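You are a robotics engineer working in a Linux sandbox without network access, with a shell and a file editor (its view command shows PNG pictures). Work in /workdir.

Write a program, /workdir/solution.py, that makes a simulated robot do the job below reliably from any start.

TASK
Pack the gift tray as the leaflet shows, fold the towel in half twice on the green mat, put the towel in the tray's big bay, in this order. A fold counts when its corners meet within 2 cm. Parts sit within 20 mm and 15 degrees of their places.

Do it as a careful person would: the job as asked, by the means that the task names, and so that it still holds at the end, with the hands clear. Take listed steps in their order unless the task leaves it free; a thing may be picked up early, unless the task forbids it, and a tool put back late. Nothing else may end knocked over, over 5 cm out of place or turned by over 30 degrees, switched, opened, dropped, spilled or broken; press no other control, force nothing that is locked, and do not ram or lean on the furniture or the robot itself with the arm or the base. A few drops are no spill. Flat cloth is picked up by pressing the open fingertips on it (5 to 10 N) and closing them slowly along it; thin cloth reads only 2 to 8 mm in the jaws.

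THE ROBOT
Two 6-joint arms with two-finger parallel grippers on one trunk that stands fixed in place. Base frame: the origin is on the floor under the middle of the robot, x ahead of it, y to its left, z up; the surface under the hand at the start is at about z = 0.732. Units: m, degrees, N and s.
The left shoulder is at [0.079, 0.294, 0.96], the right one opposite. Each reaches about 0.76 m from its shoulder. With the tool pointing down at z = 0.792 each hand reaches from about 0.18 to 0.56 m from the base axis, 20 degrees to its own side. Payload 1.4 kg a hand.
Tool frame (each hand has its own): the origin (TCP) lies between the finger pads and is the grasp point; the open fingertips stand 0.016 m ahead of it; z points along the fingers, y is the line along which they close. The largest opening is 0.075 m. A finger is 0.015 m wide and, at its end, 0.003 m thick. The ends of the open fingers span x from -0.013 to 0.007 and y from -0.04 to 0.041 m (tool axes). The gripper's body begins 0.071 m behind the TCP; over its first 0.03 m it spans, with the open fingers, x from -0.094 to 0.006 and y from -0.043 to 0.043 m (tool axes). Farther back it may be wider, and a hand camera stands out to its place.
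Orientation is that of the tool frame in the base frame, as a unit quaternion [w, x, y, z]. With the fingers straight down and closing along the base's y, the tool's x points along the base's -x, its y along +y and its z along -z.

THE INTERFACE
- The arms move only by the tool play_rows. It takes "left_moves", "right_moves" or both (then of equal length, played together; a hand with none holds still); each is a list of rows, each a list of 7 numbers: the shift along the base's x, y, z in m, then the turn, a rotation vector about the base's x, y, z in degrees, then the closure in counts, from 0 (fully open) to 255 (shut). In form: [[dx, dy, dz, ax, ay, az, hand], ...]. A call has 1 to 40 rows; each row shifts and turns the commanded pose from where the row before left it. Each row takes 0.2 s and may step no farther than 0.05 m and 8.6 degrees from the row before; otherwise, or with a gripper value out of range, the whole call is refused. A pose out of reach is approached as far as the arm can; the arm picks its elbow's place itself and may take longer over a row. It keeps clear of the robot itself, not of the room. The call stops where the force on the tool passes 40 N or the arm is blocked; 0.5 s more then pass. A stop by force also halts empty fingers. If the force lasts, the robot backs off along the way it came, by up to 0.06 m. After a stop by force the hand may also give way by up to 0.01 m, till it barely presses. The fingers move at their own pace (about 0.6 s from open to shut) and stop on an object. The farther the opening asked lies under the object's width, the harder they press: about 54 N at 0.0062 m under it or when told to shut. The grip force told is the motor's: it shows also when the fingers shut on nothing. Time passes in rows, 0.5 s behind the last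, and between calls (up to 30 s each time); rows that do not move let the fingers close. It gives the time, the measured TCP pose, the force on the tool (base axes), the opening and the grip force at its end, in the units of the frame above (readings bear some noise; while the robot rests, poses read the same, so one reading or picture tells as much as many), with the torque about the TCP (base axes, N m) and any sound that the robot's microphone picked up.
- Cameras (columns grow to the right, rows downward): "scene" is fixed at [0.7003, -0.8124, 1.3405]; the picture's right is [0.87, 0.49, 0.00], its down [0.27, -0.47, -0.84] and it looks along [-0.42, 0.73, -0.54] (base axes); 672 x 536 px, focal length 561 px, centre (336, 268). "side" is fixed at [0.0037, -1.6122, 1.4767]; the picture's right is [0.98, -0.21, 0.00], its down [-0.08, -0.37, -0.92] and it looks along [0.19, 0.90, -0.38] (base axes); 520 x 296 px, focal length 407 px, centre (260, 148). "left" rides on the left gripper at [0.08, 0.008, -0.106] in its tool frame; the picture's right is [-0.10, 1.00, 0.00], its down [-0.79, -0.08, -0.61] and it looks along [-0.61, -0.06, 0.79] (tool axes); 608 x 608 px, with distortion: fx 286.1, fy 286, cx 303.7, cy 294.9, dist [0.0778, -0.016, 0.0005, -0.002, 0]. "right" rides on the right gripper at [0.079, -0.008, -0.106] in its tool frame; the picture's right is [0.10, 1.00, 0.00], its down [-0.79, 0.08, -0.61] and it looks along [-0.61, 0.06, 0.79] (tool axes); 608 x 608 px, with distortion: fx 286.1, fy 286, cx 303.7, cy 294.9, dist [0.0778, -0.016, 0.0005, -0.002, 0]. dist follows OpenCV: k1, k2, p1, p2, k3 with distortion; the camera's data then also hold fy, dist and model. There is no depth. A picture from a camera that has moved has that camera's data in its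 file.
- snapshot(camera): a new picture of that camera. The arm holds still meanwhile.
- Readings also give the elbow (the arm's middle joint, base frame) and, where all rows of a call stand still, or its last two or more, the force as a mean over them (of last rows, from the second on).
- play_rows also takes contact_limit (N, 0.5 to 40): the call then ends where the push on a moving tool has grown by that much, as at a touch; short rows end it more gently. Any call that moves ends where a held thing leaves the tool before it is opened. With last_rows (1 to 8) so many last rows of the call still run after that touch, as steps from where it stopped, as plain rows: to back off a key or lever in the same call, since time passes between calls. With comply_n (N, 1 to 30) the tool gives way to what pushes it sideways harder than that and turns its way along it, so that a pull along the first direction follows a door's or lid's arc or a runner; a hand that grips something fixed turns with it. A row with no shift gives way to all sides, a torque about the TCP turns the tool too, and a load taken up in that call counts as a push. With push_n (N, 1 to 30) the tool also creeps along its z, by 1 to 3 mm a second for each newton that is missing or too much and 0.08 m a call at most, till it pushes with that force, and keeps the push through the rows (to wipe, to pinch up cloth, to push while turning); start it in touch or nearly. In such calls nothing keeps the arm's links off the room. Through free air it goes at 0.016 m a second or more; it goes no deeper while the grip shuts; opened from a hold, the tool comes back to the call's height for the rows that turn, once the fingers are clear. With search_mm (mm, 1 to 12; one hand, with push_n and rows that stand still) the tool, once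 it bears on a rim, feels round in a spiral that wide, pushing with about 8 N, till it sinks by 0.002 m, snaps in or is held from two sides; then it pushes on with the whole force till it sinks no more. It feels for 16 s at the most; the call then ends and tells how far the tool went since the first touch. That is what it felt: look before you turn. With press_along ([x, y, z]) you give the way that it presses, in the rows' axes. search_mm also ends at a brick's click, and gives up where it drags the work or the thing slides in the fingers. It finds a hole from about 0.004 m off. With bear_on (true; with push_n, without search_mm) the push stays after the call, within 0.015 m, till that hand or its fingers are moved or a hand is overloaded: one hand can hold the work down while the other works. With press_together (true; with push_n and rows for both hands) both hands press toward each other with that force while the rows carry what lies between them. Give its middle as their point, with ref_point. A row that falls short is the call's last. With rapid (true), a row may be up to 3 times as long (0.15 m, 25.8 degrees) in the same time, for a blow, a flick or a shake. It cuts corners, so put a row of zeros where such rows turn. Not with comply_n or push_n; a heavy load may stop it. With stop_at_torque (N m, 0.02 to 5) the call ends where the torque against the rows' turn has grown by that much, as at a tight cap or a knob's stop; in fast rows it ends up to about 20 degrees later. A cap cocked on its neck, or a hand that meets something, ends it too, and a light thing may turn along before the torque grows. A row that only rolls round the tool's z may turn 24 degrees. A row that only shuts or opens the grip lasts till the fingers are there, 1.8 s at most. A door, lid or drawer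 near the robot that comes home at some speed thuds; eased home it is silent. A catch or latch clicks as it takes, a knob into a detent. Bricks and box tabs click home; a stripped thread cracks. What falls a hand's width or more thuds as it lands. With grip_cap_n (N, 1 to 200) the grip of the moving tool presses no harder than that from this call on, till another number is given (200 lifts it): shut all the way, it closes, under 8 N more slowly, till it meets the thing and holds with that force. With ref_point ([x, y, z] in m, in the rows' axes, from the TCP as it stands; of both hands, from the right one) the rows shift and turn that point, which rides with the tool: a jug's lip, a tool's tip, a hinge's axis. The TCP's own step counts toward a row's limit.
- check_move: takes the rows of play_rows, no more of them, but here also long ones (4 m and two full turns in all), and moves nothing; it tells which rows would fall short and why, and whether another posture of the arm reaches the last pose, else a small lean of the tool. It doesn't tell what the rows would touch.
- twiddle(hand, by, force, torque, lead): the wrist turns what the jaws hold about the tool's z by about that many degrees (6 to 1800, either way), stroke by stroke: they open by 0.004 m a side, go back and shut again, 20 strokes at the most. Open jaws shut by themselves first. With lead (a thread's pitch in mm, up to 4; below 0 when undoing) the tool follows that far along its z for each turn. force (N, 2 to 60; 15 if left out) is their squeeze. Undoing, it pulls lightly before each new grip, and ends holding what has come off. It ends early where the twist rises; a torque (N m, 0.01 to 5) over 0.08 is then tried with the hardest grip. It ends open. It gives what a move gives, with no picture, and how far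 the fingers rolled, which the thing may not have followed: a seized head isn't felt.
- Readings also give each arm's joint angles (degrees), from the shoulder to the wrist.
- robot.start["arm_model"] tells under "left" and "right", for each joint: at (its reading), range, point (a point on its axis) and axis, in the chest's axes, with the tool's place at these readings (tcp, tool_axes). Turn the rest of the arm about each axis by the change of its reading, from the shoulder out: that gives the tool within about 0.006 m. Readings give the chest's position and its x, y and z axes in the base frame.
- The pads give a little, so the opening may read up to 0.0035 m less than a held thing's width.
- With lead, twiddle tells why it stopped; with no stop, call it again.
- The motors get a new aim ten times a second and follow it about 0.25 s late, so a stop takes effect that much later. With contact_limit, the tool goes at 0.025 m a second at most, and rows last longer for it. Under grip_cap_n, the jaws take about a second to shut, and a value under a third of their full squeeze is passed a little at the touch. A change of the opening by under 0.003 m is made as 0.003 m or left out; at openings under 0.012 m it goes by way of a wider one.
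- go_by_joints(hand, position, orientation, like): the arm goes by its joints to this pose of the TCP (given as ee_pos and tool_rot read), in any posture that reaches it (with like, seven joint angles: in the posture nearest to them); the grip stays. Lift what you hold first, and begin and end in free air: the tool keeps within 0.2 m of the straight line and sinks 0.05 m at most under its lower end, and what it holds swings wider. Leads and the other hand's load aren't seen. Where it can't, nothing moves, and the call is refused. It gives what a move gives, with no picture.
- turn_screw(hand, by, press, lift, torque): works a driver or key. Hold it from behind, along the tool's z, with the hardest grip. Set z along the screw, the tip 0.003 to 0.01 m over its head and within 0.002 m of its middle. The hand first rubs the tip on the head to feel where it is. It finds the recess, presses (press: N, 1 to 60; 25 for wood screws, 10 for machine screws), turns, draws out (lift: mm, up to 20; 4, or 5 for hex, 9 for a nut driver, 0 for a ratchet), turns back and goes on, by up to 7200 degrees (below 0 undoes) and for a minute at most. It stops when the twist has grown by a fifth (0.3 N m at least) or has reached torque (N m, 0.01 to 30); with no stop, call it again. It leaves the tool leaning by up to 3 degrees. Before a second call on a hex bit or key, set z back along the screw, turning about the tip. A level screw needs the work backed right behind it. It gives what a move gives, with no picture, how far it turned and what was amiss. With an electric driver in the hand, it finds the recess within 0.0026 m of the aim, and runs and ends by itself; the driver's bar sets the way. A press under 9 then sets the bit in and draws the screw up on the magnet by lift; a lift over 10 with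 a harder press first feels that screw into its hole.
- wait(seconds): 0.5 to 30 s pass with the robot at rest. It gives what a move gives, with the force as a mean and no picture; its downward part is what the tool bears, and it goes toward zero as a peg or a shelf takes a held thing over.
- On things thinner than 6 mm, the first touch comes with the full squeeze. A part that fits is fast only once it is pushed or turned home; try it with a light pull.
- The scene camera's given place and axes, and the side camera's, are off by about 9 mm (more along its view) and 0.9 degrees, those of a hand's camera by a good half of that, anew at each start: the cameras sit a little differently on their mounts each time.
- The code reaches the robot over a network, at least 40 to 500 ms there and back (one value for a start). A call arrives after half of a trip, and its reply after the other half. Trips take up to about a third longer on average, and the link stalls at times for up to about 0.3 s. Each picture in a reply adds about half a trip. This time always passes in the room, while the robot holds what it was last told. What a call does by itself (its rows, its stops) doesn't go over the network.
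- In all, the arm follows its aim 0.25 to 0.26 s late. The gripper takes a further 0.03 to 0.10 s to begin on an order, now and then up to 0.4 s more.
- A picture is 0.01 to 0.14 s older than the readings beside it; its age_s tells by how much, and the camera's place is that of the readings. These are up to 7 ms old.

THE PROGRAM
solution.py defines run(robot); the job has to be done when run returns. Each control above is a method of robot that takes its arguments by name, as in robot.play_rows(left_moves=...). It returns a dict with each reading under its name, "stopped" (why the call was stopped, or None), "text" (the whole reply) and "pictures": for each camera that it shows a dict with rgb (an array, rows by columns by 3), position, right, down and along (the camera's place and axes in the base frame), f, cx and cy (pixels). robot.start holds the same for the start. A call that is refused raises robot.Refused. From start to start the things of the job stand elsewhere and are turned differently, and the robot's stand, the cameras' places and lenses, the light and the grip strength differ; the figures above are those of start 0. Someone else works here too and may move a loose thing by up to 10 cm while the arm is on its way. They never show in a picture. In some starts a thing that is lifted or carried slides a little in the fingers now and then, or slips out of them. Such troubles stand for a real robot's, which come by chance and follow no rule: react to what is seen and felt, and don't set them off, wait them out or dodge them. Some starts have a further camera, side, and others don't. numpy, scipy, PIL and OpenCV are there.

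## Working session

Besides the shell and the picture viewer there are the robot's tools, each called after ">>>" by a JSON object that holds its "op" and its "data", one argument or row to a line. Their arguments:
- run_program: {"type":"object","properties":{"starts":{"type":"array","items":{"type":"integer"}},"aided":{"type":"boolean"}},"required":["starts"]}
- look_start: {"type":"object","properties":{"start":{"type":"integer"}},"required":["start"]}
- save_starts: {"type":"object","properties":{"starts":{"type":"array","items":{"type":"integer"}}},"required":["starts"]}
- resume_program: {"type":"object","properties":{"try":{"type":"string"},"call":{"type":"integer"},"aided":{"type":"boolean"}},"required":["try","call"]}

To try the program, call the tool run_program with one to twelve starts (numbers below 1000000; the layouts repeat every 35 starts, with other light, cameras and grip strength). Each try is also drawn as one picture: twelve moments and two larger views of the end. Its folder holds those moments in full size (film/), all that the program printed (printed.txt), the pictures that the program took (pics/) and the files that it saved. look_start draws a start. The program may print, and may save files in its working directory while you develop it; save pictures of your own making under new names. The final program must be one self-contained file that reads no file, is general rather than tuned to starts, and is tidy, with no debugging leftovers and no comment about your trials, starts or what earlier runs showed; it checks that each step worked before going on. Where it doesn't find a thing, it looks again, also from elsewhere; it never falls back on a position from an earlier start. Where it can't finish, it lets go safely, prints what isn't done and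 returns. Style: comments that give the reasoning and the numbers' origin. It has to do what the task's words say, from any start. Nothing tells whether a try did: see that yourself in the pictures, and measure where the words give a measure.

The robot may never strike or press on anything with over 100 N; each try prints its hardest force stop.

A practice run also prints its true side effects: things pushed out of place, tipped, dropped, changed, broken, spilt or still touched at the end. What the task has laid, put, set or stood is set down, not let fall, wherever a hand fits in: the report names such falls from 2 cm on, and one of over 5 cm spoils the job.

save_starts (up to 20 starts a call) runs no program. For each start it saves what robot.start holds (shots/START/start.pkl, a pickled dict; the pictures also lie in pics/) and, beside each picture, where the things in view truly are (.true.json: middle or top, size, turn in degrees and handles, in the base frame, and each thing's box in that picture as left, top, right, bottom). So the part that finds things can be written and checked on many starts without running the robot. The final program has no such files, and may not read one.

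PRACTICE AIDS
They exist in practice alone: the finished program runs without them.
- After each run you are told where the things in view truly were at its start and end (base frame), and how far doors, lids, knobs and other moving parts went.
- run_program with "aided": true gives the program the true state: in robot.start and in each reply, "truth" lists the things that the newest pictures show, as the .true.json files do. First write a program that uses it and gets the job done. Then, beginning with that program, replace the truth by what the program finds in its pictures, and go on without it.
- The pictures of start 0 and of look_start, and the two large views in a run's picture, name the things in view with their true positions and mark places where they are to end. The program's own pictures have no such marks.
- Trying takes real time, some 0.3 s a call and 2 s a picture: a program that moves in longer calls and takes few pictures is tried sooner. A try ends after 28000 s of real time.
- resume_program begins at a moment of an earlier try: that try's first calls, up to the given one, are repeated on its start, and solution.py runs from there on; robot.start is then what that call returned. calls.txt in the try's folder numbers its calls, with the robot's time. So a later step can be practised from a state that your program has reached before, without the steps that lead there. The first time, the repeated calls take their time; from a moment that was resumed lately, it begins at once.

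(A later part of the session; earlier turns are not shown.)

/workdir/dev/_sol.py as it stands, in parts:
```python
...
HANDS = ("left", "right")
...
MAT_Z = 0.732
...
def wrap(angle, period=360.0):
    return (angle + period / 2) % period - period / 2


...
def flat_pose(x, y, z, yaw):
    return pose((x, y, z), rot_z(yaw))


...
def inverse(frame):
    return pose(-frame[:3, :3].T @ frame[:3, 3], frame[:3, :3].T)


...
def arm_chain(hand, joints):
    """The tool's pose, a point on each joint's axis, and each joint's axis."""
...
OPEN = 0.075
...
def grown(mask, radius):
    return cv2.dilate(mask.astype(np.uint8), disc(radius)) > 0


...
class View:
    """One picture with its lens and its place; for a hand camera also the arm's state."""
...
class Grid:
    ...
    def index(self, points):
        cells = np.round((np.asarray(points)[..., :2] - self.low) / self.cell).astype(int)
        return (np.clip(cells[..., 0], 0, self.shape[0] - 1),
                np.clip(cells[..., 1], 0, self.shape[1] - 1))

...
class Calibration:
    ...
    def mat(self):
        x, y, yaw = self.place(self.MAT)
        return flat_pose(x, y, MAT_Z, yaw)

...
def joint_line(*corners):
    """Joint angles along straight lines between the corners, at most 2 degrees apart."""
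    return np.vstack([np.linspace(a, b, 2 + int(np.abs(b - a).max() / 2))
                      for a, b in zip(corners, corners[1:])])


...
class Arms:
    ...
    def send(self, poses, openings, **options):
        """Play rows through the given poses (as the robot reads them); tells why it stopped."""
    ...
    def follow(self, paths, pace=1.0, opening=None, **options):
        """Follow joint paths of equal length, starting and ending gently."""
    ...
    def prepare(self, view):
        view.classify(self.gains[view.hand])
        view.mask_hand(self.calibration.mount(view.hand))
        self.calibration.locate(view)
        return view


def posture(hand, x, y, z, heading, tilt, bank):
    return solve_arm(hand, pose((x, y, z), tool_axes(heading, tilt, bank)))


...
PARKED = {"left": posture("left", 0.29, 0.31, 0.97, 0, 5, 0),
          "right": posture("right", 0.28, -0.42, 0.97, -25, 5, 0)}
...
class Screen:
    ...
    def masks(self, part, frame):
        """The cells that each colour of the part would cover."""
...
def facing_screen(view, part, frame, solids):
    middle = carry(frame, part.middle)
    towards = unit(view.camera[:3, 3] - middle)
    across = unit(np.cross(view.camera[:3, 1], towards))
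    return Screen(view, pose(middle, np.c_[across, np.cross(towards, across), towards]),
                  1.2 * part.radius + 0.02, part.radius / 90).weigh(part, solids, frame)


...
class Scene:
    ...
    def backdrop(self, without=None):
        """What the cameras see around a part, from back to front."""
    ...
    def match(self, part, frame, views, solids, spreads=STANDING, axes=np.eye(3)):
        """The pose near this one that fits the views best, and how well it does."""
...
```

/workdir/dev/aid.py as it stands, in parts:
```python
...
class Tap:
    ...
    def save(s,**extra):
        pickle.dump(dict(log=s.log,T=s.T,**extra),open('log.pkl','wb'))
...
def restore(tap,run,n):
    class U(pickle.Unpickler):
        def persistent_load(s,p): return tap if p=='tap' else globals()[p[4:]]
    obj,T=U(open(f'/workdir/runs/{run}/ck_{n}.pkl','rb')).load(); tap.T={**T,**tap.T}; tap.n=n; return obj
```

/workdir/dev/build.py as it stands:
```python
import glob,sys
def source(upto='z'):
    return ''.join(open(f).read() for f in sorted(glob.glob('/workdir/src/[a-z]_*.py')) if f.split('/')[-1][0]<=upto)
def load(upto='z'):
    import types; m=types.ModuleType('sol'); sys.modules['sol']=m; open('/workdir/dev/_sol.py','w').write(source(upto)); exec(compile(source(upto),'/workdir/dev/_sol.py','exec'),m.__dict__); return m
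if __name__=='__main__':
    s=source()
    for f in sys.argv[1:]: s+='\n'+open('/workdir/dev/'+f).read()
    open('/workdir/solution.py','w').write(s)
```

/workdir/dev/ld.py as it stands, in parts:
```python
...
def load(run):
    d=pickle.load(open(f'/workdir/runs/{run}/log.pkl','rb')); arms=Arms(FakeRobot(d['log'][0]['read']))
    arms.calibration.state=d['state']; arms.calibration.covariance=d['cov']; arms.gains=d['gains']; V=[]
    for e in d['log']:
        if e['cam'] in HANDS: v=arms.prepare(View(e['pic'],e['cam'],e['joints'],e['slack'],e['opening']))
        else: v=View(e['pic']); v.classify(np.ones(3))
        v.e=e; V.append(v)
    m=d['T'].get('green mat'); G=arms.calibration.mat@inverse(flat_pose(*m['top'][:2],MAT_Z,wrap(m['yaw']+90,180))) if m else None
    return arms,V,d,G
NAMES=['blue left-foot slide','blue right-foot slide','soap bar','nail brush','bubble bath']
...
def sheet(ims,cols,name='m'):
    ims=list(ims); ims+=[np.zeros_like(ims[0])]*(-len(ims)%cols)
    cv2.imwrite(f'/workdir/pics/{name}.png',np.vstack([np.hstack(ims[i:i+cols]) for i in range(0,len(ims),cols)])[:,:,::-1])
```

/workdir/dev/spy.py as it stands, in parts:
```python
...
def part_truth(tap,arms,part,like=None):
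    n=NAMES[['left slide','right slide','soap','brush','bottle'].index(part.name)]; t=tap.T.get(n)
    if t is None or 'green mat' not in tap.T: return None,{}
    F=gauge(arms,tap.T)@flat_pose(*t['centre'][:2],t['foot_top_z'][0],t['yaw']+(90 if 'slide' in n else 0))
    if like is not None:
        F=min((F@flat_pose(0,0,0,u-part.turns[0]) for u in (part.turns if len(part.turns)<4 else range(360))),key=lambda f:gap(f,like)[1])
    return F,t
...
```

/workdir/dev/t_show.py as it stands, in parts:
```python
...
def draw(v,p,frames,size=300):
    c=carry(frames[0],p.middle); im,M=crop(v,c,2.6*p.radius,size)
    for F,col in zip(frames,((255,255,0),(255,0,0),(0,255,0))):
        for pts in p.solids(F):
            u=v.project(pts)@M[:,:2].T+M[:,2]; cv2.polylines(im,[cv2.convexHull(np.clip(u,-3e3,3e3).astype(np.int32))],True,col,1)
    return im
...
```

```bash
cd /workdir; sed -n '/^#36 /,/^#72 /p' runs/022_start0/out.txt | cut -c1-190
```

```text
#36 snap left idx 15 (1.7)
RECHECK left slide True (276,327,730|-173 t0) err [ 1  0 -1] yaw 0 truetilt 0 q0.99 s0.62 
#37 t64.3 (92+1.7) 9  l [0.307, 0.3336, 0.7857] [ -8  11 141  15  90   0] F [0.5, 0.5, 0.7] w 0.075 0.1  
#38 t65.5 (94+0.8) 3  l [0.3053, 0.3322, 0.7826] [ -7  12 141  15  90   0] F [-0.8, 0.4, 1.3] w 0.075 0.2  
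#39 t66.7 (95+0.8) 3  l [0.3079, 0.3333, 0.7838] [ -7  12 141  15  90   0] F [-1.2, -1.5, -0.2] w 0.075 0.0  
#40 snap left idx 16 (1.6)
RECHECK left slide True (276,327,730|-173 t0) err [ 0  1 -1] yaw 0 truetilt 0 q0.99 s0.55 
#41 t68.7 (97+1.8) 6  l [0.3085, 0.3342, 0.7554] [ -8  18 142   6  90   0] F [0.4, -0.9, 1.5] w 0.075 0.0  
#42 t69.9 (99+1.0) 3  l [0.3061, 0.3335, 0.7527] [ -8  18 143   6  90   0] F [1.1, -0.4, -0.2] w 0.075 0.1  
#43 t71.9 (100+2.2) 2  l [0.3053, 0.3336, 0.7523] [ -8  18 143   6  90   0] F [-0.7, -0.2, 0.3] w 0.0319 50.7  
#44 t73.5 (102+2.7) 5  l [0.303, 0.3339, 0.7761] [ -8  13 142  13  90   0] F [0.0, -0.6, -1.5] w 0.0319 50.7  
#45 snap left idx 17 (1.5)
INHAND left slide (271,328,753|-173 t1) err [-2  0  0] yaw 0 truetilt 0 q0.98 s0.48 w 0.0319
#46 t75.3 (107+2.7) 4  l [0.3032, 0.3338, 0.7954] [ -8   9 141  18  90   0] F [-0.3, -1.2, -2.3] w 0.0319 50.8  
#47 t83.3 (109+13.7) 36  l [0.3132, -0.0412, 0.8099] [ 53  40  88  43  79 -45] F [0.3, 0.8, -0.1] w 0.0316 50.4  
#48 snap left idx 18 (2.3)
INHAND left slide (316,-16,785|80 t1) err [0 3 0] yaw -1 truetilt 0 q0.71 s0.48 w 0.0316
#49 t84.8 (126+2.0) 3  l [0.3119, -0.0431, 0.81] [ 53  40  88  43  78 -45] F [1.0, -0.6, 0.9] w 0.0316 50.4  
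#50 t86.0 (128+2.8) 3  l [0.3112, -0.0432, 0.808] [ 53  40  89  42  78 -45] F [-0.5, 2.4, 0.5] w 0.0316 50.8  
#51 t87.1 (130+2.0) 3  l [0.3112, -0.0434, 0.8077] [ 53  40  89  42  78 -45] F [-4.0, 5.3, -1.2] w 0.0316 51.0  
#52 t89.1 (132+3.0) 7  l [0.3133, -0.0471, 0.7771] [ 53  44  91  36  78 -45] F [0.2, -1.1, 0.8] w 0.0316 50.3  
#53 t90.3 (135+2.8) 3  l [0.3108, -0.0434, 0.769] [ 53  44  92  35  78 -45] F [0.0, 2.3, -0.6] w 0.0316 51.0  
#54 t91.5 (138+2.2) 3  l [0.3113, -0.0447, 0.7707] [ 53  44  91  35  78 -45] F [-1.6, 2.3, -0.4] w 0.0316 51.2  
#55 t92.9 (140+2.8) 4  l [0.3111, -0.0451, 0.7637] [ 53  45  92  34  78 -45] F [0.0, -0.6, -0.6] w 0.0316 50.9  
#56 t94.2 (143+4.9) 3  l [0.3123, -0.0506, 0.7643] [ 54  45  91  33  78 -45] F [3.2, -4.5, -0.4] w 0.0316 50.7  
#57 t95.4 (148+3.5) 3  l [0.3127, -0.0503, 0.7636] [ 54  45  92  33  78 -45] F [-0.9, -1.9, 2.5] w 0.0316 50.7  
FAILED lower left slide
#58 t97.0 (152+3.7) 5  l [0.3078, -0.0371, 0.7764] [ 53  44  91  38  78 -45] F [1.7, -0.3, -1.6] w 0.0316 50.6  
#59 snap left idx 19 (1.6)
INHAND left slide (309,-12,750|79 t2) err [0 3 0] yaw -0 truetilt 2 q0.73 s0.48 w 0.0316
#60 t98.5 (157+1.7) 3  l [0.3078, -0.0371, 0.7764] [ 53  44  91  38  78 -45] F [0.5, -1.1, -2.1] w 0.0316 50.3  
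#61 t99.7 (159+1.6) 3  l [0.3128, -0.0406, 0.7866] [ 53  43  90  39  79 -45] F [0.7, 0.0, -1.3] w 0.0316 50.3  
#62 snap left idx 20 (1.8)
INHAND left slide (316,-14,761|80 t2) err [0 3 0] yaw 0 truetilt 1 q0.70 s0.48 w 0.0316
#63 t101.4 (162+2.0) 4  l [0.3126, -0.0459, 0.7875] [ 53  42  90  38  78 -45] F [0.6, -1.8, 0.1] w 0.0316 50.4  
#64 t102.6 (164+1.4) 3  l [0.311, -0.045, 0.7861] [ 53  42  91  37  78 -45] F [2.4, -2.4, -0.3] w 0.0316 50.6  
#65 t104.0 (166+1.9) 4  l [0.3121, -0.0465, 0.7762] [ 53  44  91  36  78 -45] F [-0.4, 0.1, 0.0] w 0.0316 50.6  
#66 t105.2 (168+1.6) 3  l [0.3118, -0.0452, 0.7709] [ 53  44  92  35  78 -45] F [-0.6, 0.6, -0.2] w 0.0316 51.2  
#67 t106.4 (169+2.2) 3  l [0.3118, -0.0451, 0.7709] [ 53  44  92  35  78 -45] F [-0.3, -1.3, 0.4] w 0.0316 50.8  
#68 t107.8 (172+5.0) 4  l [0.3128, -0.0469, 0.7631] [ 53  45  92  33  78 -45] F [-1.7, 0.3, 1.4] w 0.0316 50.3  
#69 t109.0 (176+4.3) 3  l [0.3135, -0.0505, 0.7637] [ 53  45  92  33  78 -45] F [1.3, -1.5, 2.1] w 0.0316 50.6  
#70 t110.2 (181+2.7) 3  l [0.314, -0.0507, 0.7644] [ 53  45  92  33  78 -45] F [-1.7, -1.1, 3.0] w 0.0316 50.3  
FAILED lower left slide
#71 t111.8 (183+2.4) 5  l [0.3051, -0.0347, 0.7766] [ 53  43  92  38  78 -45] F [-0.5, -0.6, -2.6] w 0.0316 50.8  
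#72 snap left idx 21 (1.9)
```

```bash
cd /workdir; sed -n '/^#36 /,/^#46 /p' runs/022_start10/out.txt | cut -c1-190;  sed -n '/^#52 /,/^#106 /p' runs/022_start34/out.txt | grep -v snap | cut -c1-190
```

```text
#36 snap left idx 15 (1.6)
RECHECK left slide True (283,368,730|-33 t0) err [ 1  0 -1] yaw 1 truetilt 0 q0.96 s1.00 
#37 t69.2 (93+1.6) 6  l [0.299, 0.3523, 0.8176] [  1  -5 154   9 122  53] F [0.1, 1.0, 1.5] w 0.075 0.1  
#38 t70.5 (95+1.0) 3  l [0.2989, 0.3535, 0.8164] [  1  -5 154   9 121  53] F [4.0, -1.4, -0.9] w 0.075 0.1  
#39 snap left idx 16 (1.2)
RECHECK left slide True (283,368,730|-33 t0) err [ 1  0 -1] yaw 1 truetilt 0 q0.94 s1.00 
#40 t72.7 (97+1.5) 6  l [0.2994, 0.3538, 0.7861] [  1   4 157  -3 121  52] F [-1.1, 0.7, 0.6] w 0.075 0.0  
#41 t74.0 (99+1.4) 3  l [0.2975, 0.3543, 0.7855] [  0   4 157  -2 121  52] F [1.1, 0.2, -0.5] w 0.075 0.0  
#42 t75.2 (100+1.0) 3  l [0.2976, 0.3534, 0.786] [  0   3 157  -2 121  52] F [0.8, 0.8, -1.2] w 0.075 0.0  
#43 t77.0 (101+2.0) 2  l [0.3553, 0.3493, 0.8248] [  1  -1 154  -9 120  53] F [-3.7, -1.3, 20.9] w 0.0096 53.8  
#44 t79.1 (103+2.9) 3  l [0.3056, 0.3523, 0.7899] [  1   3 156  -3 121  52] F [1.4, -0.6, -0.4] w 0.075 0.0  
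LOSE left slide [0.283 0.368 0.76 ]
FAILED close left slide
#45 t81.2 (106+2.7) 7  l [0.2981, 0.3533, 0.8364] [  1  -9 151  16 121  52] F [-0.4, 0.3, -1.9] w 0.075 0.1  
#46 t85.7 (109+3.5) 18  l [0.3208, 0.3305, 0.906] [  5  18 105  69 100 -33] F [-2.4, 1.1, -0.3] w 0.075 0.0  
EXAMINED left slide True [0.271 0.393 0.76 ]
SEARCHED left slide (274,394,730|-152 t0) err [ 1  0 -1] yaw 1 truetilt 0 2s
PLAN left slide left c16.8 tilt21 pin [18.  0. 42.] hd-90 w61 o75 goal (348,-15,736|40 t0) 0.6s
#53 t106.5 (128+3.9) 8  l [0.2549, 0.3806, 0.8482] [-16  -2 137  51 112 100] F [-1.6, -1.1, 0.2] w 0.0748 0.1  
RECHECK left slide True (274,394,730|-151 t0) err [ 1  0 -1] yaw 1 truetilt 0 q0.97 s1.00 
#55 t109.2 (134+2.1) 7  l [0.2576, 0.3803, 0.8165] [-17   4 140  42 111 101] F [-0.6, -0.9, 0.5] w 0.0748 0.0  
#56 t110.7 (136+1.4) 3  l [0.2559, 0.3793, 0.8151] [-17   4 140  42 111 101] F [-0.4, -0.3, 0.5] w 0.0748 0.0  
RECHECK left slide True (275,394,730|-151 t0) err [ 2  0 -1] yaw 1 truetilt 0 q0.96 s1.00 
#58 t113.2 (139+1.6) 6  l [0.257, 0.381, 0.7861] [-17  10 143  33 111 101] F [-0.2, 0.6, 0.9] w 0.0748 0.1  
#59 t114.6 (140+1.8) 3  l [0.2564, 0.3799, 0.7857] [-17  10 143  34 111 101] F [-0.2, 0.3, 0.9] w 0.0748 0.0  
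#60 t116.7 (142+2.1) 2  l [0.2537, 0.3766, 0.8024] [-17   8 140  40 111 100] F [3.6, -1.5, 24.3] w 0.024 55.1  
#61 t118.8 (144+2.3) 3  l [0.2549, 0.3743, 0.8037] [-17   8 140  41 110  99] F [1.6, -1.1, 1.4] w 0.075 0.2  
LOSE left slide [0.274 0.394 0.76 ]
FAILED close left slide
#62 t120.8 (146+2.0) 6  l [0.2533, 0.3776, 0.8189] [-16   4 140  44 111 101] F [-0.8, -0.1, -1.1] w 0.075 0.0  
#63 t124.0 (149+3.1) 11  l [0.2609, 0.3596, 0.9109] [-16 -13 131  53 101  42] F [0.2, -0.4, -0.7] w 0.075 0.0  
#65 t126.4 (154+2.0) 3  l [0.2512, 0.3605, 0.8915] [-16 -14 136  49 101  40] F [2.1, -0.4, 1.0] w 0.075 0.0  
#67 t130.2 (157+2.4) 11  l [0.2696, 0.3715, 0.8895] [-15   4 122  56  91 -16] F [-2.0, 0.5, -0.2] w 0.075 0.1  
EXAMINED left slide True [0.255 0.38  0.76 ]
SEARCHED left slide (256,380,730|-158 t0) err [ 1  0 -1] yaw 0 truetilt 0 2s
PLAN left slide left c20.1 tilt-9 pin [18.  0. 42.] hd90 w62 o75 goal (318,-15,736|120 t0) 1.0s
#69 t135.7 (164+3.8) 12  l [0.2403, 0.3693, 0.8474] [ -1  -1 140  47  98 -71] F [2.9, 0.7, 0.4] w 0.075 0.0  
RECHECK left slide True (256,381,730|-158 t0) err [ 1  1 -1] yaw -0 truetilt 0 q0.95 s0.99 
#71 t138.4 (169+1.6) 6  l [0.2396, 0.3708, 0.8188] [ -1   3 145  37  99 -71] F [1.9, 0.3, 1.0] w 0.075 0.1  
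#72 t139.8 (171+1.8) 3  l [0.2381, 0.3729, 0.8173] [ -2   4 145  37  99 -71] F [-1.2, -0.5, 0.5] w 0.075 0.1  
RECHECK left slide True (256,380,730|-158 t0) err [ 1  0 -1] yaw -0 truetilt 0 q0.94 s0.95 
#74 t142.4 (174+1.6) 6  l [0.2406, 0.3732, 0.7858] [ -2  10 147  27  99 -72] F [-0.3, -0.1, 1.0] w 0.075 0.0  
#75 t143.8 (176+1.1) 3  l [0.2369, 0.3711, 0.7862] [ -1  10 147  28  99 -71] F [-0.3, 0.3, -0.9] w 0.075 0.2  
#76 t145.3 (177+0.9) 3  l [0.2369, 0.3718, 0.7863] [ -2  10 147  28  99 -71] F [-3.4, -0.5, 2.0] w 0.075 0.1  
#77 t147.1 (178+1.9) 2  l [0.2417, 0.3768, 0.803] [ -1   8 145  33 101 -71] F [2.9, -2.4, 20.0] w 0.0232 55.1  
#78 t148.9 (180+2.6) 3  l [0.2372, 0.3724, 0.7871] [ -2  10 148  28  99 -71] F [1.9, -1.0, -0.1] w 0.075 0.1  
LOSE left slide [0.256 0.381 0.76 ]
FAILED close left slide
#79 t151.2 (182+1.9) 7  l [0.2374, 0.372, 0.838] [ -2  -1 143  43  99 -71] F [0.8, 0.7, -1.7] w 0.075 0.1  
#80 t154.6 (184+2.4) 12  l [0.2627, 0.3733, 0.9162] [-15   0 119  62  91 -18] F [-1.1, -0.8, -0.3] w 0.075 0.0  
#82 t157.0 (189+1.3) 3  l [0.2535, 0.3696, 0.8921] [-16   0 125  57  91 -17] F [3.0, 1.0, 0.6] w 0.075 0.1  
#84 t159.8 (192+1.5) 6  l [0.279, 0.3527, 0.8804] [ -4  18 112  66  96 -25] F [-2.2, 0.3, -0.4] w 0.075 0.1  
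EXAMINED left slide True [0.238 0.378 0.76 ]
SEARCHED left slide (239,378,730|-161 t0) err [ 1  0 -1] yaw 0 truetilt 0 2s
PLAN left slide left c19.5 tilt-3 pin [-10.   0.  14.] hd180 w66 o72 goal (348,-15,736|80 t0) 0.8s
#86 t164.3 (197+3.3) 8  l [0.2476, 0.3812, 0.8399] [-21   9 130  46  92  -5] F [2.7, 0.3, -0.4] w 0.075 0.0  
RECHECK left slide True (238,377,730|-161 t0) err [ 0 -1 -1] yaw -0 truetilt 0 q0.94 s0.96 
#88 t167.5 (202+2.0) 9  l [0.2444, 0.3813, 0.7917] [-22  16 135  33  91  -4] F [-0.8, -0.5, 1.4] w 0.075 0.0  
#89 t169.0 (204+1.0) 3  l [0.2444, 0.3811, 0.7891] [-22  17 135  32  91  -5] F [-0.8, -0.7, 1.3] w 0.075 0.1  
RECHECK left slide True (238,377,730|-161 t0) err [ 0 -1 -1] yaw -0 truetilt 0 q0.97 s0.88 
#91 t171.5 (207+1.5) 6  l [0.2449, 0.3812, 0.7591] [-22  23 136  25  91  -5] F [-0.2, -0.8, 1.2] w 0.075 0.0  
#92 t172.9 (208+1.1) 3  l [0.2446, 0.3811, 0.7582] [-22  23 136  25  91  -5] F [-0.3, -0.5, 0.9] w 0.075 0.2  
#93 t175.1 (209+3.1) 2  l [0.2446, 0.3807, 0.758] [-22  23 137  25  91  -4] F [-0.4, 1.0, 1.0] w 0.0346 54.8  
#94 t176.9 (212+2.5) 5  l [0.2436, 0.3806, 0.7799] [-22  19 136  31  91  -4] F [-0.1, -0.1, -1.4] w 0.0346 55.2  
INHAND left slide (236,377,752|-161 t1) err [ 0 -1 -1] yaw 1 truetilt 0 q0.95 s0.73 w 0.0346
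FAILED carry left slide
#96 t180.7 (218+4.8) 5  l [0.2435, 0.3802, 0.8029] [-22  14 135  36  91  -4] F [-0.5, -0.5, -4.8] w 0.0346 55.4  
INHAND left slide (235,377,774|-161 t0) err [ 0 -1 -1] yaw -0 truetilt 4 q0.95 s0.73 w 0.0346
#98 t184.5 (225+5.5) 10  l [0.2439, 0.3796, 0.9003] [-22   2 122  61  91  -4] F [0.0, 0.2, -1.8] w 0.0344 54.8  
#99 t192.8 (231+13.0) 37  l [0.3434, -0.0247, 0.8865] [ 54  49  57  77  91 -48] F [-7.0, 9.1, -2.2] w 0.0344 54.3  
SLID left slide (342,-39,851|80 t21) err [ -4 -23   1] yaw -1 truetilt 43 q0.63 s0.83 w 0.0344
#101 t195.2 (246+3.5) 3  l [0.3442, -0.025, 0.8872] [ 54  49  56  78  91 -48] F [-2.4, 2.7, -1.1] w 0.0344 54.1  
#102 t198.8 (250+6.2) 14  l [0.3465, -0.011, 0.8034] [ 57  71  41  86 105 -42] F [-2.6, 3.7, -0.6] w 0.0344 54.3  
INHAND left slide (348,-14,763|80 t1) err [ -5 -24  -8] yaw -1 truetilt 23 q0.61 s0.79 w 0.0344
#104 t201.8 (258+3.8) 8  l [0.3441, -0.0082, 0.8026] [ 57  71  42  86 105 -41] F [0.9, -0.6, 0.2] w 0.0344 54.6  
#105 t204.2 (262+3.6) 8  l [0.3418, -0.005, 0.8021] [ 57  71  43  86 105 -41] F [1.7, -3.6, -1.3] w 0.0344 54.8  
#106 t206.7 (265+3.8) 8  l [0.3435, -0.0078, 0.8046] [ 57  70  43  86 105 -41] F [-0.8, 1.2, -1.6] w 0.0344 54.2  
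```

```bash
cd /workdir; cat > dev/e11.py <<'EOF'
def experiment(tap,arms):
    arms.follow({"right": joint_line(arms.joints["right"], PARKED["right"])})
    P={'left':posture('left',.42,.25,.88,0,18,0),'right':posture('right',.45,-.40,.88,-10,18,0)}
    for h in HANDS: arms.follow({h:joint_line(arms.joints[h],P[h])})
    rng=np.random.default_rng(0); cur={h:arms.joints[h].copy() for h in HANDS}; L=[]
    steps=[np.ones(6)*s for s in [.25]*6+[-.25]*12+[.25]*8+[1,-1,-1,1,2,-2,-.5,-.5,.5,.5]]+[rng.normal(0,.5,6) for _ in range(12)]
    for st in steps:
        poses={h:[arm_chain(h,cur[h]+st*k)[0] for k in (0,.5,1,1)] for h in HANDS}
        arms.send(poses,{h:[OPEN]*3 for h in HANDS})
        for h in HANDS: cur[h]=cur[h]+st
        L.append([[cur[h].copy(),arms.joints[h].copy()] for h in HANDS])
    np.save('fr.npy',np.array(L))
EOF
python3 dev/build.py aid.py e11.py
```

```text
(no output)
```

>>> {"op": "run_program", "data": {
  "starts": [0,13]
}}

```text
start 0: the program ran to its end; ended at 63 s after 51 calls; force stops 0; side effects: none; picture: runs/023_start0/film.png
truly, at the start (base frame, m): blue left-foot slide middle [0.274, 0.331, 0.761], turned 97.0 degrees; blue right-foot slide middle [0.293, 0.206, 0.761], turned -92.0 degrees; soap bar middle [0.548, 0.342, 0.743], turned 80.0 degrees; nail brush middle [0.415, 0.308, 0.743], turned -90.0 degrees; bubble bath middle [0.653, 0.123, 0.766], turned -3.0 degrees; towel middle [0.345, -0.064, 0.735], its own corners [[0.22, -0.267, 0.735], [0.482, -0.251, 0.736], [0.464, 0.131, 0.735], [0.202, 0.115, 0.735]], 100% lying open; green mat top [0.345, -0.065, 0.732], turned -90.0 degrees; tray's big bay top [0.345, -0.4, 0.735], turned -90.0 degrees; leaflet middle [0.66, -0.153,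 0.863], turned -82.0 degrees; gift tray middle [0.345, -0.49, 0.748], turned -90.0 degrees
truly, at the end (base frame, m): blue left-foot slide middle [0.274, 0.331, 0.761], turned 97.0 degrees; blue right-foot slide middle [0.293, 0.206, 0.761], turned -92.0 degrees; soap bar middle [0.548, 0.342, 0.743], turned 80.0 degrees; nail brush middle [0.415, 0.308, 0.743], turned -90.0 degrees; bubble bath middle [0.653, 0.123, 0.766], turned -3.0 degrees; towel middle [0.345, -0.064, 0.735], its own corners [[0.22, -0.267, 0.735], [0.482, -0.251, 0.736], [0.464, 0.131, 0.735], [0.202, 0.115, 0.735]], 100% lying open; green mat top [0.345, -0.065, 0.732], turned -90.0 degrees; tray's big bay top [0.345, -0.4, 0.735], turned -90.0 degrees; gift tray middle [0.345, -0.49, 0.748], turned -90.0 degrees; leaflet middle [0.66, -0.153, 0.863], turned -82.0 degrees; small grey right-foot slide middle [0.405, -0.767, 0.761], turned 93.0 degrees

start 13: the program ran to its end; ended at 63 s after 51 calls; force stops 0; side effects: none; picture: runs/023_start13/film.png
truly, at the start (base frame, m): blue left-foot slide middle [0.348, 0.428, 0.761], turned 99.0 degrees; blue right-foot slide middle [0.445, 0.277, 0.761], turned 92.0 degrees; soap bar middle [0.665, 0.28, 0.743], turned 174.0 degrees; nail brush middle [0.561, 0.407, 0.743], turned 43.0 degrees; bubble bath middle [0.644, 0.413, 0.766], turned -140.0 degrees; towel middle [0.445, -0.014, 0.735], its own corners [[0.32, -0.217, 0.735], [0.582, -0.2, 0.736], [0.564, 0.181, 0.735], [0.302, 0.165, 0.735]], 100% lying open; green mat top [0.445, -0.015, 0.732], turned -90.0 degrees; tray's big bay top [0.445, -0.35, 0.735], turned -90.0 degrees
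truly, at the end (base frame, m): blue left-foot slide middle [0.348, 0.428, 0.761], turned 99.0 degrees; blue right-foot slide middle [0.445, 0.277, 0.761], turned 92.0 degrees; soap bar middle [0.665, 0.28, 0.743], turned 174.0 degrees; nail brush middle [0.561, 0.407, 0.743], turned 43.0 degrees; bubble bath middle [0.644, 0.413, 0.766], turned -140.0 degrees; towel middle [0.445, -0.014, 0.735], its own corners [[0.32, -0.217, 0.735], [0.582, -0.2, 0.736], [0.564, 0.181, 0.735], [0.302, 0.165, 0.735]], 100% lying open; green mat top [0.445, -0.015, 0.732], turned -90.0 degrees; tray's big bay top [0.445, -0.35, 0.735], turned -90.0 degrees; gift tray middle [0.445, -0.44, 0.748], turned -90.0 degrees; leaflet middle [0.747, -0.188, 0.863], turned -85.0 degrees; small grey right-foot slide middle [0.505, -0.717, 0.761], turned 93.0 degrees
```

```bash
cd /workdir; python3 - <<'EOF'
import numpy as np
np.set_printoptions(linewidth=200,suppress=True,precision=2)
A=[np.load(f'runs/023_start{s}/fr.npy') for s in (0,13)]
for k in range(len(A[0])):
    st=A[0][k,0,0]-(A[0][k-1,0,0] if k else A[0][0,0,0]-.25)
    print('%5.2f'%st[0],*[(a[k,h,1]-a[k,h,0]) for a,h in ((A[0],0),(A[0],1),(A[1],0))])
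EOF
grep -m3 -n "joint angles" runs/023_start0/calls.txt; head -c 1500 runs/023_start0/calls.txt
```

```text
 0.25 [-0.15 -0.35  0.35 -0.45 -0.15 -0.25] [-0.05 -0.05  0.05 -0.85 -0.25 -0.15] [-0.15  0.15  0.05 -0.35 -0.25 -0.25]
 0.25 [-0.3 -0.6  0.3 -0.5 -0.2 -0.5] [ 0.   0.  -0.2 -0.9 -0.3 -0.2] [-0.4  0.1  0.2 -0.3 -0.1 -0.5]
 0.25 [-0.25 -0.65  0.65 -0.65 -0.15 -0.65] [ 0.05  0.05 -0.25 -0.85 -0.25 -0.45] [-0.45  0.05  0.35 -0.55 -0.25 -0.65]
 0.25 [-0.3 -0.8  0.5 -0.8 -0.1 -0.4] [-0.2  0.  -0.3 -0.8 -0.5 -0.6] [-0.5  0.   0.2 -0.5 -0.2 -0.4]
 0.25 [-0.15 -0.85  0.55 -0.95 -0.05 -0.55] [ 0.05 -0.05 -0.45 -0.75 -0.15 -0.25] [-0.45  0.25  0.05 -0.25 -0.35 -0.55]
 0.25 [-0.2 -0.6  0.4 -0.7  0.1 -0.4] [-0.1  0.1 -0.4 -0.7 -0.4 -0.4] [-0.5  0.2  0.3 -0.5 -0.1 -0.4]
-0.25 [-0.05 -0.25  0.45 -0.25  0.25 -0.15] [ 0.05  0.35 -0.25 -0.35 -0.15 -0.15] [-0.05  0.45  0.15  0.15  0.15 -0.15]
-0.25 [ 0.1  0.   0.5 -0.2  0.5  0. ] [ 0.3  0.6  0.  -0.2  0.   0.1] [-0.1  0.7  0.3  0.1  0.3  0. ]
-0.25 [ 0.05  0.05  0.35 -0.15  0.25 -0.25] [ 0.25  0.85 -0.45 -0.05  0.05  0.15] [-0.15  0.75  0.35 -0.05  0.25 -0.15]
-0.25 [ 0.1  0.1  0.5 -0.3  0.3 -0.1] [ 0.4  1.  -0.2 -0.3  0.1  0.3] [-0.1  0.9  0.2  0.1  0.5  0.1]
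-0.25 [ 0.25  0.05  0.65 -0.55  0.55  0.15] [ 0.25  0.85 -0.15 -0.25 -0.15 -0.05] [-0.05  0.85  0.25  0.15  0.55 -0.05]
-0.25 [ 0.1  0.1  0.4 -0.3  0.4 -0.1] [ 0.4  0.9  0.  -0.3  0.1  0.1] [ 0.1  0.8  0.3  0.1  0.6 -0.2]
-0.25 [ 0.05  0.25  0.35 -0.05  0.35  0.05] [ 0.25  0.85 -0.05 -0.25  0.05  0.25] [ 0.05  0.75  0.45 -0.15  0.65  0.05]
-0.25 [ 0.1  0.1  0.5 -0.2  0.5 -0.2] [ 0.2  0.8  0.1 -0.5 -0.1 -0.1] [ 0.1  0.8  0.4  0.   0.7 -0.1]
-0.25 [ 0.15 -0.25  0.65 -0.45  0.45  0.05] [ 0.35  0.95 -0.15 -0.25 -0.05  0.15] [ 0.05  0.65  0.35 -0.05  0.45  0.05]
-0.25 [ 0.1 -0.1  0.6 -0.4  0.3  0.2] [ 0.4  0.8  0.  -0.4 -0.1  0.2] [ 0.   0.7  0.4  0.   0.3 -0.2]
-0.25 [ 0.05 -0.35  0.75 -0.45  0.45 -0.05] [ 0.35  0.95 -0.05 -0.35  0.15  0.35] [-0.05  0.75  0.25  0.15  0.35  0.05]
-0.25 [ 0.1 -0.1  0.8 -0.4  0.4  0.2] [ 0.3  1.   0.  -0.4  0.   0.1] [-0.2  0.8  0.4  0.3  0.2 -0.2]
 0.25 [-0.05 -0.35  0.65 -0.65  0.15 -0.05] [ 0.15  0.65 -0.15 -0.75 -0.25 -0.15] [-0.25  0.55  0.15 -0.05  0.05 -0.45]
 0.25 [-0.3 -0.7  0.5 -0.7  0.2 -0.4] [ 0.   0.4 -0.2 -0.8 -0.5 -0.3] [-0.4  0.3  0.1 -0.3 -0.1 -0.6]
 0.25 [-0.25 -0.75  0.65 -0.65 -0.05 -0.45] [ 0.05  0.15 -0.35 -0.65 -0.15  0.05] [-0.35  0.15  0.15 -0.35 -0.15 -0.35]
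 0.25 [-0.2 -0.7  0.6 -0.7  0.1 -0.2] [ 0.   0.  -0.2 -0.8 -0.3 -0.2] [-0.4  0.2  0.1 -0.4 -0.1 -0.6]
 0.25 [-0.15 -0.75  0.55 -0.85  0.15 -0.45] [-0.05  0.25 -0.35 -0.75 -0.45 -0.35] [-0.35  0.15  0.15 -0.55 -0.15 -0.35]
 0.25 [ 0.  -0.4  0.6 -0.9  0.3 -0.5] [ 0.   0.1  0.  -0.9 -0.5 -0.4] [-0.4  0.1  0.1 -0.6 -0.3 -0.6]
 0.25 [-0.35 -0.75  0.85 -0.85  0.05 -0.45] [-0.05 -0.05 -0.05 -0.85 -0.55 -0.35] [-0.45  0.15  0.05 -0.35 -0.25 -0.45]
 0.25 [-0.3 -0.7  0.6 -0.9  0.1 -0.6] [ 0.1  0.  -0.1 -0.9 -0.3 -0. ] [-0.6  0.   0.4 -0.6 -0.5 -0.7]
 1.00 [-0.1 -1.   0.6 -0.8 -0.1 -0.2] [ 0.   0.1 -0.3 -1.1 -0.4 -0.5] [-0.5  0.   0.1 -0.4 -0.3 -0.6]
-1.00 [ 0.2 -0.3  1.  -0.4  0.5 -0.2] [ 0.4  1.  -0.2 -0.2  0.2  0.2] [ 0.   0.8  0.6 -0.1  0.2 -0.4]
-1.00 [ 0.2 -0.3  0.7 -0.2  0.6 -0.1] [ 0.3  1.  -0.1 -0.2 -0.1  0. ] [0.  0.9 0.2 0.2 0.6 0. ]
 1.00 [-0.1 -0.9  0.4 -0.5  0.1 -0.3] [ 0.   0.2 -0.4 -0.8 -0.2 -0.3] [-0.4  0.2  0.  -0.3  0.  -0.7]
 2.00 [-0.1 -0.9  0.4 -0.5  0.  -0.3] [-0.1  0.  -0.3 -0.9 -0.4 -0.5] [-0.6  0.1  0.4 -0.5 -0.3 -0.6]
-2.00 [ 0.1 -0.3  1.2 -0.3  0.4 -0.1] [ 0.4  0.9  0.2 -0.3  0.2  0.3] [-0.2  0.7  0.4 -0.2  0.2 -0.3]
-0.50 [ 0.1 -0.2  0.9 -0.2  0.5  0.1] [ 0.5  0.8  0.1 -0.4  0.2  0.3] [-0.3  0.8  0.3  0.1  0.1 -0.4]
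-0.50 [-0.   0.   0.7 -0.3  0.4  0. ] [ 0.3  0.9 -0.1 -0.3 -0.1  0. ] [0.  0.6 0.5 0.  0.3 0. ]
 0.50 [-0.3 -0.5  0.2 -0.7  0.  -0.4] [ 0.   0.3 -0.3 -0.8 -0.5 -0.1] [-0.4  0.2  0.3 -0.5 -0.2 -0.5]
 0.50 [-0.3 -0.9  0.6 -0.9 -0.1 -0.8] [ 0.   0.3 -0.6 -0.6 -0.4 -0.4] [-0.4  0.2  0.2 -0.4 -0.2 -0.5]
 0.06 [-0.36 -0.63  0.38 -0.65  0.27 -0.48] [ 0.14  0.37 -0.42 -0.65 -0.13 -0.08] [-0.36  0.27  0.48 -0.45  0.07 -0.58]
 0.65 [-0.31 -0.71  0.63 -0.62  0.28 -0.3 ] [ 0.19  0.29 -0.07 -0.22 -0.02  0.1 ] [-0.31 -0.01  0.63 -0.32  0.28 -0.3 ]
-1.16 [ 0.25 -0.5   0.75 -0.25  0.55 -0.14] [ 0.25  0.4   0.15 -0.25 -0.15 -0.04] [ 0.15  0.3   0.35 -0.05  0.55 -0.14]
 0.21 [-0.06 -0.72  0.62 -0.64  0.38 -0.32] [ 0.14  0.18  0.02 -0.64 -0.02 -0.12] [-0.26  0.28  0.22 -0.24  0.28 -0.32]
 0.45 [-0.31 -0.47  0.69 -0.28  0.51 -0.23] [-0.11  0.33 -0.21 -0.18 -0.09 -0.13] [-0.31  0.23  0.29  0.12  0.41 -0.33]
-0.50 [ 0.09 -0.36  0.57 -0.45  0.41 -0.21] [ 0.19  0.44 -0.33 -0.45 -0.19 -0.31] [-0.11  0.44  0.27  0.05  0.31 -0.31]
-0.33 [ 0.12 -0.3   0.28 -0.69  0.64 -0.46] [ 0.32  0.5  -0.52 -0.59 -0.06 -0.16] [-0.08  0.4   0.08 -0.39  0.34 -0.56]
 0.67 [-0.35 -0.59  0.55 -0.44 -0.09 -0.64] [-0.15  0.11 -0.35 -0.54 -0.59 -0.54] [-0.35  0.21  0.25 -0.24 -0.09 -0.64]
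 0.90 [-0.25 -0.75  0.47 -0.63 -0.09 -0.47] [-0.05  0.25 -0.23 -0.43 -0.49 -0.27] [-0.45  0.15  0.17 -0.03  0.01 -0.27]
-0.64 [ 0.19 -0.64  0.35 -0.68  0.3  -0.24] [ 0.29  0.16 -0.25 -0.88  0.1  -0.04] [-0.01  0.16  0.35 -0.38  0.4  -0.14]
-0.22 [ 0.21 -0.06  0.18 -0.43  0.24 -0.11] [ 0.31  0.74 -0.22 -0.53 -0.06 -0.01] [ 0.01  0.64  0.18 -0.33  0.24 -0.11]
 0.79 [-0.28 -0.62  0.17 -0.23  0.21 -0.35] [-0.08  0.08 -0.43 -0.23 -0.09 -0.05] [-0.28  0.08  0.07  0.07  0.21 -0.15]
1 2.4 s play_rows
2 4.0 s play_rows
3 6.0 s play_rows
4 7.2 s play_rows
5 8.4 s play_rows
6 9.6 s play_rows
7 10.7 s play_rows
8 11.9 s play_rows
9 13.1 s play_rows
10 14.3 s play_rows
11 15.5 s play_rows
12 16.7 s play_rows
13 17.9 s play_rows
14 19.1 s play_rows
15 20.3 s play_rows
16 21.5 s play_rows
17 22.7 s play_rows
18 23.9 s play_rows
19 25.1 s play_rows
20 26.3 s play_rows
21 27.4 s play_rows
22 28.6 s play_rows
23 29.8 s play_rows
24 31.0 s play_rows
25 32.2 s play_rows
26 33.4 s play_rows
27 34.6 s play_rows
28 35.8 s play_rows
29 37.0 s play_rows
30 38.2 s play_rows
31 39.4 s play_rows
32 40.5 s play_rows
33 41.8 s play_rows
34 42.9 s play_rows
35 44.1 s play_rows
36 45.3 s play_rows
37 46.5 s play_rows
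38 47.7 s play_rows
39 48.9 s play_rows
40 50.1 s play_rows
41 51.2 s play_rows
42 52.4 s play_rows
43 53.6 s play_rows
44 54.8 s play_rows
45 56.0 s play_rows
46 57.2 s play_rows
47 58.4 s play_rows
48 59.6 s play_rows
49 60.8 s play_rows
50 62.0 s play_rows
51 63.2 s play_rows
```

```bash
cd /workdir/dev; cat t_show.py; cat > lg.py <<'EOF'
from ld import *
import io
def ckpt(run,n=None):
    import glob,sol
    fs=sorted(glob.glob(f'/workdir/runs/{run}/ck_*.pkl'),key=lambda f:int(f.split('_')[-1][:-4])); f=fs[0] if n is None else f'/workdir/runs/{run}/ck_{n}.pkl'
    class U(pickle.Unpickler):
        def persistent_load(s,p): return None if p=='tap' else getattr(sol,p[4:])
    return U(open(f,'rb')).load()[0]
class Log:
    def __init__(s,run):
        s.d=pickle.load(open(f'/workdir/runs/{run}/log.pkl','rb')); s.L=s.d['log']; s.sc=ckpt(run); s.arms=s.sc.arms; s.parts={p.name:p for p in s.sc.parts}
        s.byn={e['n']:k for k,e in enumerate(s.L)}
    def view(s,n):
        e=s.e=s.L[s.byn[n]]
        if 'state' in e: s.arms.calibration.state=e['state'].copy()
        v=s.arms.prepare(View(e['pic'],e['cam'],e['joints'],e['slack'],e['opening']))
        if 'camera' in e:
            v.camera,v.tool=e['camera'],e['tool']
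            for p in s.sc.parts: p.pose=e['poses'][p.name]
        m=s.d['T'].get('green mat'); s.G=s.arms.calibration.mat@inverse(flat_pose(*m['top'][:2],MAT_Z,wrap(m['yaw']+90,180))) if m else None
        return v
    def truth(s,name):
        n=NAMES[list(s.parts).index(name)]; t=next((t for t in s.e['truth'] if t['name']==n),None)
        return None if t is None else s.G@flat_pose(*t['centre'][:2],t['foot_top_z'][0],t['yaw']+(90 if 'slide' in n else 0))
EOF
grep -n "snap" ../runs/022_start10/out.txt | sed -n '40,52p'; grep -n snap ../runs/022_start34/out.txt | sed -n '48,60p'
```

```text
from ds import *
import sys
def draw(v,p,frames,size=300):
    c=carry(frames[0],p.middle); im,M=crop(v,c,2.6*p.radius,size)
    for F,col in zip(frames,((255,255,0),(255,0,0),(0,255,0))):
        for pts in p.solids(F):
            u=v.project(pts)@M[:,:2].T+M[:,2]; cv2.polylines(im,[cv2.convexHull(np.clip(u,-3e3,3e3).astype(np.int32))],True,col,1)
    return im
if __name__=='__main__':
  ims=[]
  for a in sys.argv[1:]:
    run,idx=a.split(':'); D=Run(run); D.survey(); sc=D.scene
    for k in map(int,idx.split(',')):
        v=D.view(k); D.truth(k); p=D.parts[v.r['part']]; T=p.pose; B=sc.backdrop(p)
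        m=sc.match(p,sc.rested(p,T),[v],B); m2=sc.match(p,sc.rested(p,T),[v],B,(.02,.02,.005,0,0,20)); im=draw(v,p,[T,m.pose])
        d=T[:3,3]-v.camera[:3,3]; print(run,k,p.name,'J',v.joints.round(),'elev %d'%np.degrees(np.arcsin(-unit(d)[2])),err(p,m.pose,T).round(1),'%.2f'%m.quality,err(p,m2.pose,T).round(1),'%.2f'%m2.quality)
        cv2.putText(im,'%s %d'%(run[9:],k),(3,14),0,.5,(255,255,0),1); ims.append(im)
  sheet(ims,4)
202:#162 snap left idx 39 (2.0)
204:#164 snap left idx 40 (2.2)
206:#166 snap left idx 41 (1.8)
208:#168 snap left idx 42 (2.5)
211:#171 snap right idx 43 (1.8)
213:#173 snap right idx 44 (1.8)
216:#176 snap left idx 45 (2.6)
220:#179 snap right idx 46 (1.7)
223:#182 snap right idx 47 (1.6)
226:#185 snap left idx 48 (2.3)
230:#188 snap right idx 49 (1.5)
232:#190 snap right idx 50 (1.6)
235:#193 snap left idx 51 (1.9)
210:#160 snap left idx 47 (3.2)
214:#163 snap left idx 48 (2.5)
225:#173 snap left idx 49 (2.0)
230:#176 snap right idx 50 (1.8)
235:#180 snap right idx 51 (1.7)
241:#183 snap right idx 52 (1.7)
246:#187 snap right idx 53 (2.0)
252:#192 snap right idx 54 (2.0)
257:#196 snap right idx 55 (2.3)
269:#207 snap right idx 56 (1.7)
275:#210 snap left idx 57 (1.9)
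280:#212 snap left idx 58 (1.5)
285:#216 snap left idx 59 (1.6)
```

```bash
cd /workdir/dev; cat > t_z.py <<'EOF'
from lg import *
from t_show import draw
import sys
ims=[]
for a in sys.argv[1:]:
    run,name,idx=a.split(':'); D=Log(run); p=[q for q in D.sc.parts if q.name.startswith(name)][0]
    for n in map(int,idx.split(',')):
        v=D.view(n); T=D.truth(p.name); B=D.sc.backdrop(p); m=D.sc.match(p,T,[v],B)
        ims.append(draw(v,p,[T,m.pose]))
        sc=facing_screen(v,p,T,B); mk=np.any(sc.masks(p,T),0)&sc.clear; rest=~grown(mk,4)&sc.clear
        ev=np.max(sc.evidence,0); ims.append(cv2.resize(np.dstack([np.uint8(127+127*ev.T)]*3),(300,300)))
        print(run,n,v.hand,'q%.2f'%m.quality,'in',np.percentile(sc.hues[mk],[20,50,80],axis=0).T.round(3).tolist(),'out',np.percentile(sc.hues[rest],[10,30,50],axis=0).T.round(3).tolist())
sheet(ims,4)
EOF
python3 t_z.py 022_start10:right:159,171,173,176 022_start34:right:173,176
```

```text
022_start10 159 left q0.14 in [[-0.098, -0.084, -0.072], [-0.102, -0.082, -0.071]] out [[-0.078, -0.073, -0.069], [-0.073, -0.067, -0.062]]
022_start10 171 right q0.27 in [[-0.098, -0.089, -0.079], [-0.099, -0.082, -0.073]] out [[-0.072, -0.069, -0.059], [-0.064, -0.056, -0.042]]
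022_start10 173 right q-0.05 in [[-0.094, -0.085, -0.076], [-0.089, -0.077, -0.066]] out [[-0.077, -0.071, -0.068], [-0.064, -0.06, -0.055]]
022_start10 176 left q-0.05 in [[-0.095, -0.077, -0.068], [-0.103, -0.077, -0.06]] out [[-0.082, -0.074, -0.065], [-0.07, -0.064, -0.048]]
022_start34 173 left q0.25 in [[-0.099, -0.089, -0.078], [-0.104, -0.082, -0.072]] out [[-0.085, -0.079, -0.07], [-0.075, -0.068, -0.063]]
022_start34 176 right q0.25 in [[-0.1, -0.089, -0.077], [-0.108, -0.081, -0.071]] out [[-0.08, -0.073, -0.067], [-0.072, -0.066, -0.061]]
```

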